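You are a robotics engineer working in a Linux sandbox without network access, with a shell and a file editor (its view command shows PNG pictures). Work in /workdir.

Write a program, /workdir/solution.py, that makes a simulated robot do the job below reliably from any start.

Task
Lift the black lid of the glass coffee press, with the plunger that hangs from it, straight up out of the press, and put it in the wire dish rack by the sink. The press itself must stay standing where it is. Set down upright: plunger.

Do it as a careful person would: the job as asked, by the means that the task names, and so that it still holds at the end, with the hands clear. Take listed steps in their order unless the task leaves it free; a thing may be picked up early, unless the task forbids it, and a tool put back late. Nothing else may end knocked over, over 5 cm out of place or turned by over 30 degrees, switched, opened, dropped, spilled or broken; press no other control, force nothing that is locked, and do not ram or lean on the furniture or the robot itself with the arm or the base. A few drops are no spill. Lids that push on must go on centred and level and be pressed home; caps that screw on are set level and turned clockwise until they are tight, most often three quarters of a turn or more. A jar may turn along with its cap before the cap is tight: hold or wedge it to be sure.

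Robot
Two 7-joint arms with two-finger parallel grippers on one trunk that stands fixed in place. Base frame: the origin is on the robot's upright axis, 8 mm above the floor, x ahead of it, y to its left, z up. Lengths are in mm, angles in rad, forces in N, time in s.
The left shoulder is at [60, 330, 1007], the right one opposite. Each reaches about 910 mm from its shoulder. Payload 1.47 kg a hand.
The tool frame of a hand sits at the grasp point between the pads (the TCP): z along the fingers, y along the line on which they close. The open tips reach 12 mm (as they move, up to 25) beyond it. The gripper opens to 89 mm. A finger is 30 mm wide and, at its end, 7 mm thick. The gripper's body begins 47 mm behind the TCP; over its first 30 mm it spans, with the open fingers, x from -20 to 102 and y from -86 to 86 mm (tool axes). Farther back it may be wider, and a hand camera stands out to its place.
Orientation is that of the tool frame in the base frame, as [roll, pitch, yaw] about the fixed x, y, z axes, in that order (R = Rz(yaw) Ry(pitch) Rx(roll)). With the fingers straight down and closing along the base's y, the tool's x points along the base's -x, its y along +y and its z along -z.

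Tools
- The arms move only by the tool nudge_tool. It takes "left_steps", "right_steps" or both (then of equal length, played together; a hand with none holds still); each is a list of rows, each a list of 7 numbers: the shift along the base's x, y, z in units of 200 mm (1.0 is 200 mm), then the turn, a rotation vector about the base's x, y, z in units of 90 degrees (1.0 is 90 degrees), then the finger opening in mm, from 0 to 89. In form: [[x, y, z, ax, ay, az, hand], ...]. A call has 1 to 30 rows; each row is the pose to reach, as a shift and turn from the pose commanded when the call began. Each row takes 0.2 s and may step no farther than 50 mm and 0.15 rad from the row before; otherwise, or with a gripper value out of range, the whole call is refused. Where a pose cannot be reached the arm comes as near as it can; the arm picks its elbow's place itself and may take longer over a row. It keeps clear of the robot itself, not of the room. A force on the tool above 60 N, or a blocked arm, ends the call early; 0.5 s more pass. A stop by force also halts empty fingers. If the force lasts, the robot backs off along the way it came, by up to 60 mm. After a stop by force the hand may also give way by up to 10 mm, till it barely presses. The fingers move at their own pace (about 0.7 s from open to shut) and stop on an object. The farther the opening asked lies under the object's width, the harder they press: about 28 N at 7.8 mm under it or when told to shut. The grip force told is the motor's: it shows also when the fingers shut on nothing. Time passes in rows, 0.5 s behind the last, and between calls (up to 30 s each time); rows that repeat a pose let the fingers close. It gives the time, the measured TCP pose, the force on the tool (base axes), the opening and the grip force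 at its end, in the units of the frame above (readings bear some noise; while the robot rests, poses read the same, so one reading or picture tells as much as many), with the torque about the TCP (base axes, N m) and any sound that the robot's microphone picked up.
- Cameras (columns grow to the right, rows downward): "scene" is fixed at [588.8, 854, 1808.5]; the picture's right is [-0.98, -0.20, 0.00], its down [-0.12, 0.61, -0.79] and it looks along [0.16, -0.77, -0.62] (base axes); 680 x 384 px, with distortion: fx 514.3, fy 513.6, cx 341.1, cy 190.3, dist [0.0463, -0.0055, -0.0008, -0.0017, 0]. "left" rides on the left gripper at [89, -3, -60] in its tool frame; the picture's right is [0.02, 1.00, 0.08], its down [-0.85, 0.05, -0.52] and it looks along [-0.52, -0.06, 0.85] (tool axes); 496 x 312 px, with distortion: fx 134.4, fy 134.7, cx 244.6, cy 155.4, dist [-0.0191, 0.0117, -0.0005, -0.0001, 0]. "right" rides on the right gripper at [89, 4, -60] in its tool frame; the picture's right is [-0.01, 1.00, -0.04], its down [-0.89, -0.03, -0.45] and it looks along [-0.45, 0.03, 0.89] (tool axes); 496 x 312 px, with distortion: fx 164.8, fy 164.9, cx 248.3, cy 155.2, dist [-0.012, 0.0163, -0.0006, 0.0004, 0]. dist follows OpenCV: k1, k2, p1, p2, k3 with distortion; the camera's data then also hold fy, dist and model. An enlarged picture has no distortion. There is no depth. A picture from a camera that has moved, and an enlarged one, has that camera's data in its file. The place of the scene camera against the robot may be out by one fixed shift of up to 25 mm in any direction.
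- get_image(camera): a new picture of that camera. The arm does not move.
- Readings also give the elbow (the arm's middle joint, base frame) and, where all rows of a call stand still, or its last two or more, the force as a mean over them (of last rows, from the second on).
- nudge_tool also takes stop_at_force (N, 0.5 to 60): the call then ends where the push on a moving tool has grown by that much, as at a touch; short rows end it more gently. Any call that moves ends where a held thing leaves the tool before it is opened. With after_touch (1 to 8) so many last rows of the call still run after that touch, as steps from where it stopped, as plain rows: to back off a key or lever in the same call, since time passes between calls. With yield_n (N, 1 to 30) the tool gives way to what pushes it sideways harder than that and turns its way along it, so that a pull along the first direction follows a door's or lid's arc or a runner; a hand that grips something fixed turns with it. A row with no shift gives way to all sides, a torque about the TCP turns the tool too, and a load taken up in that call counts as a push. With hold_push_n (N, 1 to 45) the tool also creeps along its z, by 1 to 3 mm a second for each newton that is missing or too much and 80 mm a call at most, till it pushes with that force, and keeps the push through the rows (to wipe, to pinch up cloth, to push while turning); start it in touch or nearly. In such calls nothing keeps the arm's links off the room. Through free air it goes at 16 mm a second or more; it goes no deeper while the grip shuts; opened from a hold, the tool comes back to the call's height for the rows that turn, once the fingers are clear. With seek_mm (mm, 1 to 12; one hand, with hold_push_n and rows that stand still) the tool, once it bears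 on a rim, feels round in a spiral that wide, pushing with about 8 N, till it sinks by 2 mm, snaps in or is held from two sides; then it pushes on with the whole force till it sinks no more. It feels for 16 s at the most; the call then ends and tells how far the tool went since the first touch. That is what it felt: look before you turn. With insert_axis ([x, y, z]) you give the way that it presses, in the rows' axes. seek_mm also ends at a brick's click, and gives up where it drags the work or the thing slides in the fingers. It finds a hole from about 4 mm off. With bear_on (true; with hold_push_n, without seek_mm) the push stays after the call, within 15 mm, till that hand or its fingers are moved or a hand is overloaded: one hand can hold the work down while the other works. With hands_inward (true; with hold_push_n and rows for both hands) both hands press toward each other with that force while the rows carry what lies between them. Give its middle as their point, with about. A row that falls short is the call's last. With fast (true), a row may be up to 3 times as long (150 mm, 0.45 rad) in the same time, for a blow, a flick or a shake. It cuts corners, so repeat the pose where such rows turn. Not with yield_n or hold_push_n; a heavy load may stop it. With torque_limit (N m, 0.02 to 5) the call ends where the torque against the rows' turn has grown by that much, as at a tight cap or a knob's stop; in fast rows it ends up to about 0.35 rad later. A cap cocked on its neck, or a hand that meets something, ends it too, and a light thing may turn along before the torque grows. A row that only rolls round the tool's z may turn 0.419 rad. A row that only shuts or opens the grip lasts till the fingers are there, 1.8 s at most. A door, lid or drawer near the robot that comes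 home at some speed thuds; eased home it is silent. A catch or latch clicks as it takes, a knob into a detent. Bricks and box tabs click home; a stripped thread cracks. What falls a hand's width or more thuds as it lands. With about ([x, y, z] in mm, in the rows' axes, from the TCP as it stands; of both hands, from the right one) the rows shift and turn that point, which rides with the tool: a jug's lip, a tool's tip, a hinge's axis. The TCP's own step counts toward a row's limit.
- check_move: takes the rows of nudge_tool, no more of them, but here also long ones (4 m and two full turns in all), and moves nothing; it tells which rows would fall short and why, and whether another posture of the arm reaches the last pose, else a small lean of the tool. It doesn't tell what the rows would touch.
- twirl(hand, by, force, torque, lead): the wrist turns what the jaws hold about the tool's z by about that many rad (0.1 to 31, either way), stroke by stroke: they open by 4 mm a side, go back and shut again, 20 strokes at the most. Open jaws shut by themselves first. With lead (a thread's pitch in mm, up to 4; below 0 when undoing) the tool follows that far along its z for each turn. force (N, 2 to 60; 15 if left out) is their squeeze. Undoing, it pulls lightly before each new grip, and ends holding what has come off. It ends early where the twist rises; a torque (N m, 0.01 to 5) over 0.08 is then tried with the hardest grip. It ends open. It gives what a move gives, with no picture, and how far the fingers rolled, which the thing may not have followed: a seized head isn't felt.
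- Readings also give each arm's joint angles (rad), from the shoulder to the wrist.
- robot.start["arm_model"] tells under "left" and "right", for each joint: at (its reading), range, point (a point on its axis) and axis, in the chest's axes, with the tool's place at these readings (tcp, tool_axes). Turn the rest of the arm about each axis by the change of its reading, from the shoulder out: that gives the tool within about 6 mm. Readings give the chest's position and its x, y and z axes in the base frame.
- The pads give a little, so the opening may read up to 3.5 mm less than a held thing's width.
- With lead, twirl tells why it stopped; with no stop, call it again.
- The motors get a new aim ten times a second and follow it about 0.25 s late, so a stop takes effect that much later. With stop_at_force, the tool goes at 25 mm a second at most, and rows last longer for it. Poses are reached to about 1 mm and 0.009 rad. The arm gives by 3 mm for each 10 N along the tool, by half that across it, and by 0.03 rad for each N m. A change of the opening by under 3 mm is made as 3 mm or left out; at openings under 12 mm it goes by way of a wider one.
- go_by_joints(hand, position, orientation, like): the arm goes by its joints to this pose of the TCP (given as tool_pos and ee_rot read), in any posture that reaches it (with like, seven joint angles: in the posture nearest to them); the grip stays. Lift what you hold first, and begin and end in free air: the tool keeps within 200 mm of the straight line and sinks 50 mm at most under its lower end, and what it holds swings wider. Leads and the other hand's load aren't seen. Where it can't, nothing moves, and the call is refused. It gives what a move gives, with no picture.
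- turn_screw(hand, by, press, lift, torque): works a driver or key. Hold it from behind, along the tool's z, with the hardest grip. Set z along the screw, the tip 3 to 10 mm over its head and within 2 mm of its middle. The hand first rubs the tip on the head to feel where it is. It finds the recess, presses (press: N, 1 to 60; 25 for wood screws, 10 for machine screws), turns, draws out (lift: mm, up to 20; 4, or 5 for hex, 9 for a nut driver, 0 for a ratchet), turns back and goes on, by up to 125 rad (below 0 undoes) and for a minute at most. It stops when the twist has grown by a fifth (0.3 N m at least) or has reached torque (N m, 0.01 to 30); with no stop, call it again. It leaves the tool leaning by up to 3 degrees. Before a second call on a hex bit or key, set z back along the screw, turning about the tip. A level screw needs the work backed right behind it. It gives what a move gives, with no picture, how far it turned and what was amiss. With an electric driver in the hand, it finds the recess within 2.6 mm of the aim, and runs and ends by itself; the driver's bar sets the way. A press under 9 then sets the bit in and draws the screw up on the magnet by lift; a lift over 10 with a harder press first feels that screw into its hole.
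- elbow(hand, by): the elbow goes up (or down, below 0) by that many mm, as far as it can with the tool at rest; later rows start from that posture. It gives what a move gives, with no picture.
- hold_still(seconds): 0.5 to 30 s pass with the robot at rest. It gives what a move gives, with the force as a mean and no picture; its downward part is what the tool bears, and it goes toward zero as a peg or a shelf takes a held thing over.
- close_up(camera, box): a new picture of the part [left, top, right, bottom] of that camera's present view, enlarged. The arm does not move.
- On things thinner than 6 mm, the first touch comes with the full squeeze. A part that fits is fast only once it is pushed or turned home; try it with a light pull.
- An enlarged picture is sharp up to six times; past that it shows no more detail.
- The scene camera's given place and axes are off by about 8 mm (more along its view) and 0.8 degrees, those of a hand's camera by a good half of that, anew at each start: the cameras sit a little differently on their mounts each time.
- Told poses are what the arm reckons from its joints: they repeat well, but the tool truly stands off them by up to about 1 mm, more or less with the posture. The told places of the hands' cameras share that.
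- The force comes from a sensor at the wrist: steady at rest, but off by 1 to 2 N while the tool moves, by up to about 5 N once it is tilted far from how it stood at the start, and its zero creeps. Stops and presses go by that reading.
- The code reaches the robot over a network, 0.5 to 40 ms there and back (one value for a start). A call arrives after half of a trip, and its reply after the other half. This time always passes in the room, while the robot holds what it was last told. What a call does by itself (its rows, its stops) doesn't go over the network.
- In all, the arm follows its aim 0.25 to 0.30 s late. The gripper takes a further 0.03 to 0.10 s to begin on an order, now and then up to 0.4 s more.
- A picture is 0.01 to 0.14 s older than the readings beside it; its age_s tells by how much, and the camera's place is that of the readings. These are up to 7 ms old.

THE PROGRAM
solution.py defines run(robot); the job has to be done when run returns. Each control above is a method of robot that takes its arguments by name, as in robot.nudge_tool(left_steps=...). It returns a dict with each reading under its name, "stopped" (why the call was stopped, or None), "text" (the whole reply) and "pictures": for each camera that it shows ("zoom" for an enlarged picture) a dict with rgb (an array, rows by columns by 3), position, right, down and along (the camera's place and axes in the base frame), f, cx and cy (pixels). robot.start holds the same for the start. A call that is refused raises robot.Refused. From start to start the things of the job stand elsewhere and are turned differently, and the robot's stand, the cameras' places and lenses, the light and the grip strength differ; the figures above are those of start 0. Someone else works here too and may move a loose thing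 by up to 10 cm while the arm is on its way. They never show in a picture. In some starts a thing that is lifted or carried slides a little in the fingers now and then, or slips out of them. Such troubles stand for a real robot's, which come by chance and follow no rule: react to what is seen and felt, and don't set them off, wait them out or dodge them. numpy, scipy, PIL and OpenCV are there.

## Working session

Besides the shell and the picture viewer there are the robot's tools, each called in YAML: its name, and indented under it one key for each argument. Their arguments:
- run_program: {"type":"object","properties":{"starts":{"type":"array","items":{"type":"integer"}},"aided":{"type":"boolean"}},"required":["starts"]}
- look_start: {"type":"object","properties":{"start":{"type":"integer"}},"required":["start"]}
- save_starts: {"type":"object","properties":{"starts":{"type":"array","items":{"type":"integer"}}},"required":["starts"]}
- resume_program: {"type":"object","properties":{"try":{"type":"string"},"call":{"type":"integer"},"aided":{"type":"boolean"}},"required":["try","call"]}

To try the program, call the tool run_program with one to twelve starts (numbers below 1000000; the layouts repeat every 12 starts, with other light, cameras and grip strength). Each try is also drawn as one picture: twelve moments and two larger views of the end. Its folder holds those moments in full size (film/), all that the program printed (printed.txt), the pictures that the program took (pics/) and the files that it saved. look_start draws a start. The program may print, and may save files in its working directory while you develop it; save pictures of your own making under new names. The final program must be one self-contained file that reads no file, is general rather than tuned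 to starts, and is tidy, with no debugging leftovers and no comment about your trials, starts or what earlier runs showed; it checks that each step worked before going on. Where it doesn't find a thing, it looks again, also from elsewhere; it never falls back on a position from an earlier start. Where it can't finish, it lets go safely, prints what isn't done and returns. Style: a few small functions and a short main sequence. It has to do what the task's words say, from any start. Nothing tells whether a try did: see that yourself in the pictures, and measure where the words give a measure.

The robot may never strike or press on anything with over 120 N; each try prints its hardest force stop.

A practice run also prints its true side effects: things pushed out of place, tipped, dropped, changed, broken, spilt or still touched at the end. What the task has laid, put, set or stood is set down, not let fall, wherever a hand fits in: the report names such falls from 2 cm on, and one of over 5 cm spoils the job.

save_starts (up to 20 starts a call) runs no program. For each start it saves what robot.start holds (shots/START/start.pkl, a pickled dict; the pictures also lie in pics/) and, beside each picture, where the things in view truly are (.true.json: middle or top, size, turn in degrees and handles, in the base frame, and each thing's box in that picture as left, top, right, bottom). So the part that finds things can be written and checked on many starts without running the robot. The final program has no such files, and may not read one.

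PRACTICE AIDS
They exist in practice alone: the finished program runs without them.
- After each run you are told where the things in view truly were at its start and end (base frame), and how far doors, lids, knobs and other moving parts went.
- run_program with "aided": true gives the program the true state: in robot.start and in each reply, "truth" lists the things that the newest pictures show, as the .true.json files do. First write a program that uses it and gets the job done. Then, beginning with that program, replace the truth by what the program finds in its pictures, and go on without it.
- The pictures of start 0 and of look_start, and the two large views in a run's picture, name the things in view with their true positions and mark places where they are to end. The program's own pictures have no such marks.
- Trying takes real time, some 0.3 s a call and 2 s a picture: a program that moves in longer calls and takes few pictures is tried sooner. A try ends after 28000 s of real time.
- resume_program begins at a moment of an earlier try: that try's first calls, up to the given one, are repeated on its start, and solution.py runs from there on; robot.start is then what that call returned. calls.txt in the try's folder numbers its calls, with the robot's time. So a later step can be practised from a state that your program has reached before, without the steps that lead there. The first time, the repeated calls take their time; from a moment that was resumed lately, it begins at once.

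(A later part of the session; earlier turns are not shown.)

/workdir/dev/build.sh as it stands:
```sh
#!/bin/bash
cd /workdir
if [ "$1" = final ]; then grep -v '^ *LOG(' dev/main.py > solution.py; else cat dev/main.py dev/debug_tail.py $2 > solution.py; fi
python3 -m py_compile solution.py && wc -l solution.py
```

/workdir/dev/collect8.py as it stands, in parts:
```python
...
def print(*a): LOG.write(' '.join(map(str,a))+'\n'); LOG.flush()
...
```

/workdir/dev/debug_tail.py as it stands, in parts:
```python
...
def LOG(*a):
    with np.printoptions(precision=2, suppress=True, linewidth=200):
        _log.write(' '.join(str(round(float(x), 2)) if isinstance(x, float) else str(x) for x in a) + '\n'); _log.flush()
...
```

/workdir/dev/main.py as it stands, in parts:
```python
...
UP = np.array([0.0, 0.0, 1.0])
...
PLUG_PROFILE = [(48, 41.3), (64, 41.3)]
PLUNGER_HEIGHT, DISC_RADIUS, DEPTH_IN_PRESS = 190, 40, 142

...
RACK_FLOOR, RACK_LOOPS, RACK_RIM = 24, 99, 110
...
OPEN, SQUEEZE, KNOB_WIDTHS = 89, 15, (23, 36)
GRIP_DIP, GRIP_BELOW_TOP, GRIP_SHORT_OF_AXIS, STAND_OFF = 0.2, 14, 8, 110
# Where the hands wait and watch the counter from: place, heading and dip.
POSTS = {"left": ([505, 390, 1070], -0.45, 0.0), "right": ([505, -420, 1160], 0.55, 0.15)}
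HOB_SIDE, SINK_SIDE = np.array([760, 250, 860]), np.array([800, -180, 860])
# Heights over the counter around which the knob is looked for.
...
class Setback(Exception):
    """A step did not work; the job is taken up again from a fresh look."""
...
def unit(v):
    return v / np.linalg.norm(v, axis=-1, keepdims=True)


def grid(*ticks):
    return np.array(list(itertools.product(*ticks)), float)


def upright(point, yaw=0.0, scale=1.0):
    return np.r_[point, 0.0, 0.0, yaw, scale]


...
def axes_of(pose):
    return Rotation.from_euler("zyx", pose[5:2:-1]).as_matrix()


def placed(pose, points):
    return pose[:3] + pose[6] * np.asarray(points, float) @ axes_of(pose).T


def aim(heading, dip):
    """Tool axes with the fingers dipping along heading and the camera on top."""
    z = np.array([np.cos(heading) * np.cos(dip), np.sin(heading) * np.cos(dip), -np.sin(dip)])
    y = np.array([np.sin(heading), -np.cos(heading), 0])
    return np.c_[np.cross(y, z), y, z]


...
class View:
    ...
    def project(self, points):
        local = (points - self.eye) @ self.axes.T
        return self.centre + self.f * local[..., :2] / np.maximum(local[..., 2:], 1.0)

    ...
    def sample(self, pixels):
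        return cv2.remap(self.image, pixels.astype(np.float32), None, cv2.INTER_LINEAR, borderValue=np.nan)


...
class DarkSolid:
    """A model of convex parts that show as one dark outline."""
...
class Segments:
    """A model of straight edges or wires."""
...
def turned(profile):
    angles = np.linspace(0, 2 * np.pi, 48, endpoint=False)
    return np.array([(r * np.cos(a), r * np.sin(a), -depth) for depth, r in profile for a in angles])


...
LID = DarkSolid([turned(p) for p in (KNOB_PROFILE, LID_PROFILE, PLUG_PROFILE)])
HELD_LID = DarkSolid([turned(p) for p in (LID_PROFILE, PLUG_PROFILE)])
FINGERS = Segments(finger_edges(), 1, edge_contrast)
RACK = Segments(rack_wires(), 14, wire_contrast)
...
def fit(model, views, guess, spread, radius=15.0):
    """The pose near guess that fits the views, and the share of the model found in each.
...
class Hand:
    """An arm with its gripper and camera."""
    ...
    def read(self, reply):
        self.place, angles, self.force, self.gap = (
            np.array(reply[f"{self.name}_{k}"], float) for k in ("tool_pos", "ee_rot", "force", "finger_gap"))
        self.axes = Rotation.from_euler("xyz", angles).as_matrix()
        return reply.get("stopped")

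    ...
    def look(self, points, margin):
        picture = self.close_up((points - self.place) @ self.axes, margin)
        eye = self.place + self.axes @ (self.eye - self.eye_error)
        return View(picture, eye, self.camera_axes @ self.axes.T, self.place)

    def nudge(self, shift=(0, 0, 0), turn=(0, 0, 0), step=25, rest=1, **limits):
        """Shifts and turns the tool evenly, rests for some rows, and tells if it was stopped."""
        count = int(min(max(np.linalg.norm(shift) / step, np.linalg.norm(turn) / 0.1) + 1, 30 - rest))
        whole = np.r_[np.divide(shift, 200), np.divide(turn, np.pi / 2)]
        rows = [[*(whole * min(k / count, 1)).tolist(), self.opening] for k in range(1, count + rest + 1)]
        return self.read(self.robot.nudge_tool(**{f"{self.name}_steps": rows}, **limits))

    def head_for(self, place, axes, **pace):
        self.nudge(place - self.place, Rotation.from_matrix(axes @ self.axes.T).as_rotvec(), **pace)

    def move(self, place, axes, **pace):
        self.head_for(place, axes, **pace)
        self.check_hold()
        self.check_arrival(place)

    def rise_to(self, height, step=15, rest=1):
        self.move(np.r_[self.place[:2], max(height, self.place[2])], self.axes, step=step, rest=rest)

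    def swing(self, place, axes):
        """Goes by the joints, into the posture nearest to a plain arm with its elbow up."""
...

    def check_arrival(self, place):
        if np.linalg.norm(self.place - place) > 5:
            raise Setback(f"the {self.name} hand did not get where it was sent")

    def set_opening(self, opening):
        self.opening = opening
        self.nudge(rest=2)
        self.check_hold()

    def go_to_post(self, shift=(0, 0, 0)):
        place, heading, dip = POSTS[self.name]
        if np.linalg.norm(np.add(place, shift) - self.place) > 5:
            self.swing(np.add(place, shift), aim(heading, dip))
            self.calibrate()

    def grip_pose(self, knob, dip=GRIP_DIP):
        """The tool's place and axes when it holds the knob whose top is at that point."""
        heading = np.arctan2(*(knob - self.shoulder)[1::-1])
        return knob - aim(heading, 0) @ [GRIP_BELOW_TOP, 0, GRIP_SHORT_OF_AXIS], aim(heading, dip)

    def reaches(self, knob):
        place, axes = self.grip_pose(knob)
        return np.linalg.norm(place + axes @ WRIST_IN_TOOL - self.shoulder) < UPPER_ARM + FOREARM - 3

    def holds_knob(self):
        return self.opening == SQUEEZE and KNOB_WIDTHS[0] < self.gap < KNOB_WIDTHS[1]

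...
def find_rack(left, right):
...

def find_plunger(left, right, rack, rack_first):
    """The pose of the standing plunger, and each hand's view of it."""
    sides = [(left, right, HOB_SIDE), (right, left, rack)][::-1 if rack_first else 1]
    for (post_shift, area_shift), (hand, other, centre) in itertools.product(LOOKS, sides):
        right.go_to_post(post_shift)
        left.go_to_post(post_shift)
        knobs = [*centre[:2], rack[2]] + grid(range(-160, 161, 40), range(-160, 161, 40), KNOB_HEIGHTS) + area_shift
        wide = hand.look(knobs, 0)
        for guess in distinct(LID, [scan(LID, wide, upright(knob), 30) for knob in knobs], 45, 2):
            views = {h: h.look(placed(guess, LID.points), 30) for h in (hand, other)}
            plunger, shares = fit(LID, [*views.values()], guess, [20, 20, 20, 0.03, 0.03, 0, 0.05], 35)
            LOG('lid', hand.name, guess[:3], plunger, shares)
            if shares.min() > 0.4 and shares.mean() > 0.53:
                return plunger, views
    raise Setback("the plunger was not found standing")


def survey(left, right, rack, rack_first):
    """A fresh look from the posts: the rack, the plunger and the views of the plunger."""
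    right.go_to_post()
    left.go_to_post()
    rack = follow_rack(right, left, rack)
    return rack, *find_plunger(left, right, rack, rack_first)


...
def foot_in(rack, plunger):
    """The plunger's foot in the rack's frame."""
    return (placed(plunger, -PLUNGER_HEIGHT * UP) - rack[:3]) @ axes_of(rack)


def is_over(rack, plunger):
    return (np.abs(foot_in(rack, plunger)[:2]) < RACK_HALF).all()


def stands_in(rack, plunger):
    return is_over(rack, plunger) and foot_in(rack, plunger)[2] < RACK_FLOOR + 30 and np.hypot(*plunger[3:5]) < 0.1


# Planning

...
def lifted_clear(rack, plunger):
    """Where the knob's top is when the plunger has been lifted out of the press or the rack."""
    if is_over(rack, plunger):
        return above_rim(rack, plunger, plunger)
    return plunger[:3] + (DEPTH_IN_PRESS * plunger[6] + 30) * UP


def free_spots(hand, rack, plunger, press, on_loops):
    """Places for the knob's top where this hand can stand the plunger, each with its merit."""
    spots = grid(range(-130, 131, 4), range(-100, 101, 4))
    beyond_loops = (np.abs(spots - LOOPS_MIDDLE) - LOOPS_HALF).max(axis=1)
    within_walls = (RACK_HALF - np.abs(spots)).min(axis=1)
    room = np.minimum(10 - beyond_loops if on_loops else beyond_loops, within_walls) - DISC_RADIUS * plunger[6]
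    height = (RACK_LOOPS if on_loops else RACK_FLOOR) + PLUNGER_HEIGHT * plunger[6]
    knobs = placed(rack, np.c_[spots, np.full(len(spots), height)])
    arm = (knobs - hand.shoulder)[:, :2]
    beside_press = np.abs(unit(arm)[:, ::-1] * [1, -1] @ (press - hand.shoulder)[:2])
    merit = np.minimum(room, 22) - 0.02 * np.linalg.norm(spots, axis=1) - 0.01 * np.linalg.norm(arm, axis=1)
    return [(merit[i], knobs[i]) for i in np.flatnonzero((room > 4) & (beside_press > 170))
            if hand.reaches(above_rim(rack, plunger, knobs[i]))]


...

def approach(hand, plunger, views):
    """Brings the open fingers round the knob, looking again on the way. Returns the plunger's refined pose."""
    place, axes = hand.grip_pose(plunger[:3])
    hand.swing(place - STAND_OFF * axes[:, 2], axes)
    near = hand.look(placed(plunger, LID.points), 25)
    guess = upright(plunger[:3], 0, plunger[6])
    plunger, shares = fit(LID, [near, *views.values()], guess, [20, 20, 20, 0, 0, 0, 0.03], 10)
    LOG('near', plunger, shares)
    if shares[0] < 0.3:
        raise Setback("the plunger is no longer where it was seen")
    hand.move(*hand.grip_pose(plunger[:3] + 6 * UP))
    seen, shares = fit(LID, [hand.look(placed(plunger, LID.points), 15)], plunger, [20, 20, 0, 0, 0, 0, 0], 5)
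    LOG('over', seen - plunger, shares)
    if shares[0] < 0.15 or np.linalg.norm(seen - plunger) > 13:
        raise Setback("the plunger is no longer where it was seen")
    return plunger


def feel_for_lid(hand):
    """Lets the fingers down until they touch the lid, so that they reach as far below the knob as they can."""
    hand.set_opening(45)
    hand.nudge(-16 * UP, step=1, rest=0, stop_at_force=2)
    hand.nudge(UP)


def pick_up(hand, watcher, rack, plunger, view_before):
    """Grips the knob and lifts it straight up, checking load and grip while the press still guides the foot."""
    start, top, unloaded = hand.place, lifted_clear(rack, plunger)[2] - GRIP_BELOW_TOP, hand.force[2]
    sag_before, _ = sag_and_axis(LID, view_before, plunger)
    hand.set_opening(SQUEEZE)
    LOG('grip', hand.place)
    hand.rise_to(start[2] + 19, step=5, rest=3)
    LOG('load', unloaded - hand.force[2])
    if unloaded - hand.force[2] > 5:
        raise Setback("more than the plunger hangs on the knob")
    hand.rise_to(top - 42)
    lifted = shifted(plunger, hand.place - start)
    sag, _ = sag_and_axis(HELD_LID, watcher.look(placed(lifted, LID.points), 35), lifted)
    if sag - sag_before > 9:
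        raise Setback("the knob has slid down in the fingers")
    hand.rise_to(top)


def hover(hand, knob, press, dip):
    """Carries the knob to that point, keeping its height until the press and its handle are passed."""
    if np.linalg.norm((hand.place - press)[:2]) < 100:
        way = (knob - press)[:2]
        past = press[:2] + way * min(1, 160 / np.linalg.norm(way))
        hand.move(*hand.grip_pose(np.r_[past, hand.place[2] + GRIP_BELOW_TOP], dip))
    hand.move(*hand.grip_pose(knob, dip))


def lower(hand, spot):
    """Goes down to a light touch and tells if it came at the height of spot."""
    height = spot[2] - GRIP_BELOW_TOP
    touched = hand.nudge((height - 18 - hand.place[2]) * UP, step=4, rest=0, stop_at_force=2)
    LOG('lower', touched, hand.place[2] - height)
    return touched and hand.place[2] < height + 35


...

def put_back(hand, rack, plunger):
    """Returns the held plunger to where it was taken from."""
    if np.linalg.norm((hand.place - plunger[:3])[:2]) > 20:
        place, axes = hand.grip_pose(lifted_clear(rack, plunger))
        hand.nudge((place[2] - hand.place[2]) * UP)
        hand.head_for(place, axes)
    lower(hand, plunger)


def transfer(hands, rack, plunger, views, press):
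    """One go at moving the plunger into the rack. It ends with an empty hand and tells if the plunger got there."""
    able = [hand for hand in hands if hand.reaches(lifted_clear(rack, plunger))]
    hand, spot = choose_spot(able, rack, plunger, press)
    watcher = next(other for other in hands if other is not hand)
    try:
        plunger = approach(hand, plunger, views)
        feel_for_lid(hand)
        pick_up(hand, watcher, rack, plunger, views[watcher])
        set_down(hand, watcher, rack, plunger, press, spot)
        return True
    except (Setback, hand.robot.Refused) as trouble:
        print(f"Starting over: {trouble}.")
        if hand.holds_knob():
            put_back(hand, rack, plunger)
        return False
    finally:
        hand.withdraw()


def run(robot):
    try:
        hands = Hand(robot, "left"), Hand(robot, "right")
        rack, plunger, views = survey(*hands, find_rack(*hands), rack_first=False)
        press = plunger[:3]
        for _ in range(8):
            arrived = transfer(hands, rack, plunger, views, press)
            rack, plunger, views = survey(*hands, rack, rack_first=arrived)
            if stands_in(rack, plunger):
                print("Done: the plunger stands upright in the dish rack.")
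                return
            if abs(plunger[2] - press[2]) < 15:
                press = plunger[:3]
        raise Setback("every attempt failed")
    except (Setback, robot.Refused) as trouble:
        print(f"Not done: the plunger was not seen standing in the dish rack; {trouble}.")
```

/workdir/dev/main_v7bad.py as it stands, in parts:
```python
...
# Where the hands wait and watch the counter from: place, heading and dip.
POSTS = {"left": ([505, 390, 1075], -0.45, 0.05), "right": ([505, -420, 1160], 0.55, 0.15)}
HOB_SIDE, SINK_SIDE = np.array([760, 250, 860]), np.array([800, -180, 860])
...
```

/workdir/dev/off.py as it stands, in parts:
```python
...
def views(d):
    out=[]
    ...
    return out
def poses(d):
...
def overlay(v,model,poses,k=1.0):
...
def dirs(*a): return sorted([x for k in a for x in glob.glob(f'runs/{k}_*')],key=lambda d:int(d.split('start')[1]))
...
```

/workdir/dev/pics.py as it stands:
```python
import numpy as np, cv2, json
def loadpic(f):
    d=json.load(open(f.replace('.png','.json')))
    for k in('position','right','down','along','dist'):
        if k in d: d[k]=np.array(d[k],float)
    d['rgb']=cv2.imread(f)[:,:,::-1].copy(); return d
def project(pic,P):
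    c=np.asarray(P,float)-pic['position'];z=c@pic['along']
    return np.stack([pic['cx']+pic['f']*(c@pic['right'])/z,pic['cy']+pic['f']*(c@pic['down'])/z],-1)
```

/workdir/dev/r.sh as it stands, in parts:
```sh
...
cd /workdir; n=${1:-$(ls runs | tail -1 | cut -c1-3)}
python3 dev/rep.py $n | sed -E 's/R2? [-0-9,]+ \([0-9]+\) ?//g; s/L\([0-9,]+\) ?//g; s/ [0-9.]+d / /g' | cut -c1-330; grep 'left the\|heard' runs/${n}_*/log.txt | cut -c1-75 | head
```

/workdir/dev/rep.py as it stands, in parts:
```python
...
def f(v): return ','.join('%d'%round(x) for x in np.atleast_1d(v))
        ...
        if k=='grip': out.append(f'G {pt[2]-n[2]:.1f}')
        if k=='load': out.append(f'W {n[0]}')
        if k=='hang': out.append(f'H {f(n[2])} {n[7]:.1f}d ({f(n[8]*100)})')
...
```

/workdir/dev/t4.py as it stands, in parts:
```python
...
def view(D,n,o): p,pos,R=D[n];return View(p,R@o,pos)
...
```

```bash
cd /workdir && cat > dev/t25.py <<'E'
from off import *
np.set_printoptions(precision=2)
ims=[]
for d,k in (('runs/021_start5010',1),('runs/021_start5009',1),('runs/021_start5009',3)):
    V=views(d);S=[]
    for l in open(d+'/log.txt'):
        w=l.split();n=np.array([float(x) for x in re.findall(r'-?\d+\.?\d*',l)])
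        if w[0]=='view': i=int(w[1])
        if w[0]=='lid': last=(V[i-1:i+1],upright(n[:3]),n[3:10],n[10:])
        if w[0]=='near': S.append((*last,V[i]))
    vs,g,p,sh,near=S[k];print('logged',p,sh)
    for lean in [(0,0),(.17,0),(-.17,0),(0,.17),(0,-.17)]:
        q,s=fit(LID,vs,g+np.r_[0,0,0,lean,0,0],[20,20,20,.1,.1,0,.05],35);print(lean,q,s)
        if s.mean()>sh.mean(): p,sh=q,s
    q,s=fit(LID,[near,*vs],p,[20,20,20,.05,.05,0,.03],10);print('near',q,s,'foot',placed(q,-190*UP),'press',poses(d)[1][:3])
    ims.append(np.hstack([overlay(v,LID,[q],0.7) for v in (*vs,near)]))
cv2.imwrite('/tmp/o.png',np.vstack(ims))
E
python3 dev/t25.py
```

```text
logged [ 732.88  232.64 1102.16    0.13    0.24    0.      1.01] [0.64 0.73]
(0, 0) [ 734.13  231.59 1101.45    0.14    0.26    0.      1.02] [0.67 0.8 ]
(0.17, 0) [ 741.43  225.07 1097.81    0.17    0.09    0.      0.97] [0.39 0.48]
(-0.17, 0) [ 763.41  214.76 1094.03   -0.11    0.03    0.      1.01] [0.38 0.06]
(0, 0.17) [ 734.29  231.45 1101.3     0.14    0.26    0.      1.02] [0.63 0.8 ]
(0, -0.17) [ 758.48  212.22 1085.54    0.01   -0.14    0.      1.  ] [0.39 0.18]
near [ 734.38  231.68 1101.57    0.14    0.26    0.      1.02] [0.76 0.64 0.8 ] foot [685.13 257.37 916.88] press [ 689.  256. 1086.]
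logged [ 755.07  258.99 1083.34   -0.      0.      0.      1.01] [0.87 0.79]
(0, 0) [ 755.02  259.02 1083.34   -0.      0.      0.      1.01] [0.87 0.8 ]
(0.17, 0) [ 755.08  258.98 1083.34   -0.      0.      0.      1.01] [0.87 0.8 ]
(-0.17, 0) [ 755.03  259.02 1083.35   -0.      0.      0.      1.01] [0.87 0.79]
(0, 0.17) [ 755.08  258.99 1083.33   -0.      0.      0.      1.01] [0.87 0.8 ]
(0, -0.17) [ 754.96  259.05 1083.36   -0.      0.      0.      1.01] [0.87 0.8 ]
near [ 756.37  258.03 1081.8    -0.      0.      0.      1.01] [0.61 0.87 0.8 ] foot [755.96 257.39 889.96] press [ 758.  256. 1079.]
logged [ 779.43  234.84 1100.88    0.11    0.13    0.      1.  ] [0.98 0.87]
(0, 0) [ 779.28  234.95 1100.93    0.11    0.13    0.      1.  ] [0.98 0.88]
(0.17, 0) [ 779.32  234.91 1100.93    0.11    0.13    0.      1.01] [0.98 0.87]
(-0.17, 0) [ 778.92  235.27 1100.96    0.11    0.13    0.      1.  ] [0.98 0.86]
(0, 0.17) [ 779.28  234.95 1100.94    0.11    0.13    0.      1.01] [0.98 0.87]
(0, -0.17) [ 795.16  224.6  1091.83    0.11    0.12    0.      1.06] [0.98 0.09]
near [ 782.52  234.15 1098.97    0.11    0.13    0.      1.01] [0.81 0.98 0.87] foot [758.36 255.38 910.33] press [ 758.  256. 1079.]
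```

View /tmp/o.png

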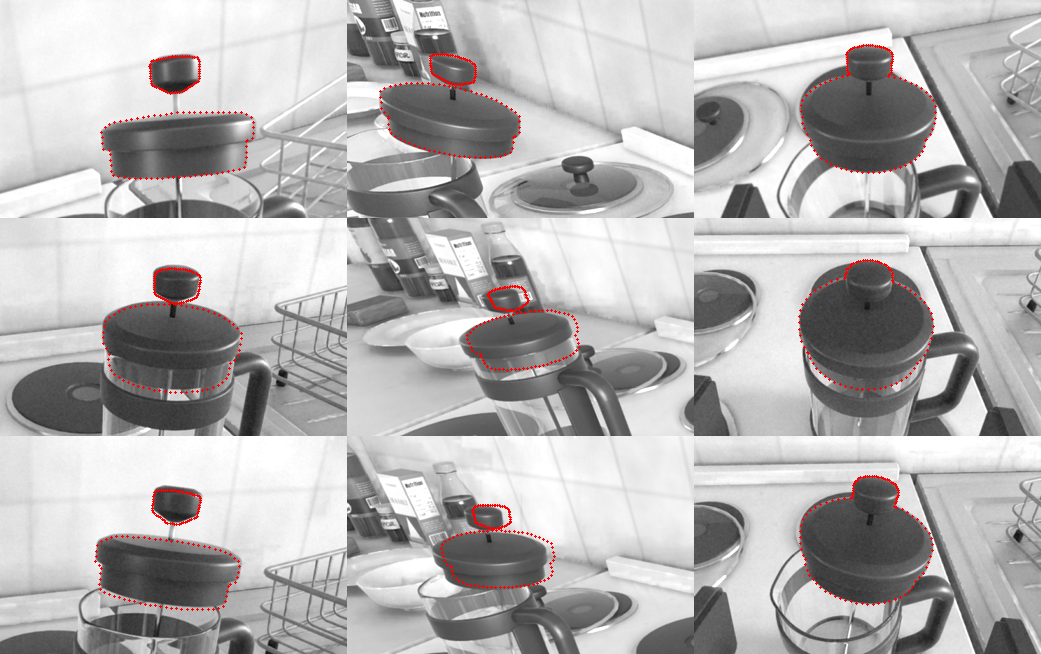

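```bash
cd /workdir && cat > dev/t26.py <<'E'
from off import *
S=[]
for d in dirs('018'):
    V=views(d)
    for l in open(d+'/log.txt'):
        w=l.split();n=np.array([float(x) for x in re.findall(r'-?\d+\.?\d*',l)])
        if w[0]=='view': i=int(w[1])
        if w[0]=='lid': v=V[i-1];p=upright(n[3:6],0,poses(d)[1][6])
        if w[0]=='near': break
    S.append((v,fit(LID,[v],p,[40,40,40,0,0,0,0],5)[0]))
D=np.arange(56,104,2.)
prof=[]
for v,p in S:
    u=unit(np.r_[(v.eye-p[:3])[:2],0]);x=v.sample(v.project(placed(p,np.array([u*45-k*UP for k in D]))[None]))[0];prof.append(x-np.nanmin(x))
print(*[f'{k:.0f}:{x:.1f}' for k,x in zip(D,np.nanmedian(prof,0))])
E
python3 dev/t26.py; python3 - <<'E'
s=open('dev/main_v5.py').read()
def rep(a,b):
    global s
    assert s.count(a)==1,(s.count(a),a)
    s=s.replace(a,b)
def between(a,b,new):
    global s
    i=s.index(a);j=s.index(b,i) if b else len(s)
    s=s[:i]+new+s[j:]
rep("([505, 390, 1070], -0.45, 0.0)","([505, 390, 1075], -0.45, 0.05)")
rep("HOB_SIDE, SINK_SIDE =","TRAVEL_HEIGHT = 1230\nHOB_SIDE, SINK_SIDE =")
rep("PLUNGER_HEIGHT, DISC_RADIUS","PRESS_BAND_PROFILE = [(74, 45), (90, 45)]\nPLUNGER_HEIGHT, DISC_RADIUS")
rep("FINGERS = Segments(","PRESS_BAND = DarkSolid([turned(PRESS_BAND_PROFILE)])\nFINGERS = Segments(")
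rep("    def check_arrival(",'''    def travel(self, place, axes):
        """Goes up, across and down, since a swing bows out and would sweep over the counter."""
        self.rise_to(TRAVEL_HEIGHT, step=25)
        self.swing(np.r_[place[:2], TRAVEL_HEIGHT], axes)
        self.move(place, axes)

    def check_arrival(''')
rep("self.swing(np.add(place, shift), aim(heading, dip))","self.travel(np.add(place, shift), aim(heading, dip))")
between("    def grip_pose(","    def reaches(",'''    def grip_pose(self, knob, dip=GRIP_DIP, lean=np.eye(3)):
        """The tool's place and axes when it holds the knob whose top is at that point."""
        heading = np.arctan2(*(knob - self.shoulder)[1::-1])
        return knob - lean @ aim(heading, 0) @ [GRIP_BELOW_TOP, 0, GRIP_SHORT_OF_AXIS], lean @ aim(heading, dip)

''')
rep("def find_plunger(",'''def fit_plunger(views, guess):
    """The best fit of the lid, which may be upright or lean to any side, and its share in each view."""
    guesses = [guess + [0, 0, 0, *lean, 0, 0] for lean in ((0, 0), (0.2, 0), (-0.2, 0), (0, 0.2), (0, -0.2))]
    fits = [fit(LID, views, leaning, [20, 20, 20, 0.1, 0.1, 0, 0.05], 35) for leaning in guesses]
    return max(fits, key=lambda fitted: fitted[1].mean())


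def find_plunger(''')
rep("fit(LID, [*views.values()], guess, [20, 20, 20, 0.03, 0.03, 0, 0.05], 35)","fit_plunger([*views.values()], guess)")
between("def stands_in(","# Planning",'''def is_cocked(plunger):
    return np.hypot(*plunger[3:5]) > 0.08


def stands_in(rack, plunger):
    return is_over(rack, plunger) and foot_in(rack, plunger)[2] < RACK_FLOOR + 30 and not is_cocked(plunger)


def press_stands(hands, press):
    """Tells if the black band round the glass shows where it was."""
    views = [hand.look(placed(press, PRESS_BAND.points), 40) for hand in hands]
    seen, shares = fit(PRESS_BAND, views, press, [20, 20, 10, 0, 0, 0, 0], 25)
    LOG('press', seen - press, shares)
    return shares.mean() > 0.3 and np.linalg.norm(seen - press) < 30


''')
between("def approach(","def feel_for_lid(",'''def approach(hand, plunger, views):
    """Brings the open fingers round the knob, looking again on the way. Returns the plunger's refined pose."""
    guess, play = (plunger, 0.05) if is_cocked(plunger) else (upright(plunger[:3], 0, plunger[6]), 0)
    place, axes = hand.grip_pose(guess[:3], lean=axes_of(guess))
    hand.travel(place - STAND_OFF * axes[:, 2], axes)
    near = hand.look(placed(guess, LID.points), 25)
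    plunger, shares = fit(LID, [near, *views.values()], guess, [20, 20, 20, play, play, 0, 0.03], 10)
    LOG('near', plunger, shares)
    if shares[0] < 0.3:
        raise Setback("the plunger is no longer where it was seen")
    hand.move(*hand.grip_pose(plunger[:3] + 6 * UP, lean=axes_of(plunger)))
    seen, shares = fit(LID, [hand.look(placed(plunger, LID.points), 15)], plunger, [20, 20, 0, 0, 0, 0, 0], 5)
    LOG('over', seen - plunger, shares)
    if shares[0] < 0.15 or np.linalg.norm(seen - plunger) > 13:
        raise Setback("the plunger is no longer where it was seen")
    return plunger


''')
rep("def pick_up(",'''def straighten(hand, plunger):
    """Turns a cocked plunger upright about its foot and lets it down."""
    hand.set_opening(SQUEEZE)
    knob = placed(plunger, -PLUNGER_HEIGHT * UP) + (PLUNGER_HEIGHT * plunger[6] + 10) * UP
    hand.move(*hand.grip_pose(knob), step=5)
    hand.nudge(-60 * UP, step=4, rest=0, stop_at_force=2)


def pick_up(''')
rep("""    if np.linalg.norm((hand.place - press)[:2]) < 100:
        way = (knob - press)[:2]
""","""    if np.linalg.norm(hand.place[:2] - press[:2]) < 100:
        way = knob[:2] - press[:2]
""")
rep("@ (press - hand.shoulder)[:2])","@ (press[:2] - hand.shoulder[:2]))")
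between("def put_back(","def transfer(",'''def put_back(hand, rack, plunger):
    """Returns the held plunger to where it was taken from. Where its foot lands on a rim, tries a little aside."""
    if np.linalg.norm(hand.place[:2] - plunger[:2]) < 20 and lower(hand, plunger):
        return
    for aside in sorted(grid(range(-8, 9, 4), range(-8, 9, 4), [0]), key=np.linalg.norm):
        place, axes = hand.grip_pose(lifted_clear(rack, plunger) + aside)
        hand.nudge((place[2] - hand.place[2]) * UP)
        hand.head_for(place, axes)
        if lower(hand, plunger) or not hand.holds_knob():
            return


''')
rep("""        feel_for_lid(hand)
""","""        feel_for_lid(hand)
        if is_cocked(plunger):
            straighten(hand, plunger)
            return False
""")
between("def run(robot)",None,'''def run(robot):
    try:
        hands = Hand(robot, "left"), Hand(robot, "right")
        rack, plunger, views = survey(*hands, find_rack(*hands), rack_first=False)
        press = plunger
        for _ in range(8):
            arrived = transfer(hands, rack, plunger, views, press)
            rack, plunger, views = survey(*hands, rack, rack_first=arrived)
            if stands_in(rack, plunger):
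                break
            if abs(plunger[2] - press[2]) < 12 and not is_cocked(plunger):
                press = plunger
        else:
            raise Setback("every attempt failed")
        print("The plunger stands upright in the dish rack.")
        print("Done." if press_stands(hands, press) else "Not done: the press was not seen standing in its place.")
    except (Setback, robot.Refused) as trouble:
        print(f"Not done: the plunger was not seen standing in the dish rack; {trouble}.")
''')
open('dev/main.py','w').write(s)
r=open('dev/rep.py').read()
if "k=='press'" not in r:
    r=r.replace("        if k=='load'","        if k=='press': out.append(f'P {f(n[:3])} ({f(n[7:]*100)})')\n        if k=='load'")
    open('dev/rep.py','w').write(r)
E
dev/build.sh
```

```text
56:0.3 58:0.3 60:0.3 62:0.4 64:0.8 66:0.8 68:0.9 70:0.3 72:0.2 74:0.1 76:0.0 78:0.0 80:0.1 82:0.1 84:0.0 86:0.0 88:0.0 90:0.0 92:1.0 94:1.3 96:1.4 98:1.5 100:1.5 102:1.5
703 solution.py
```

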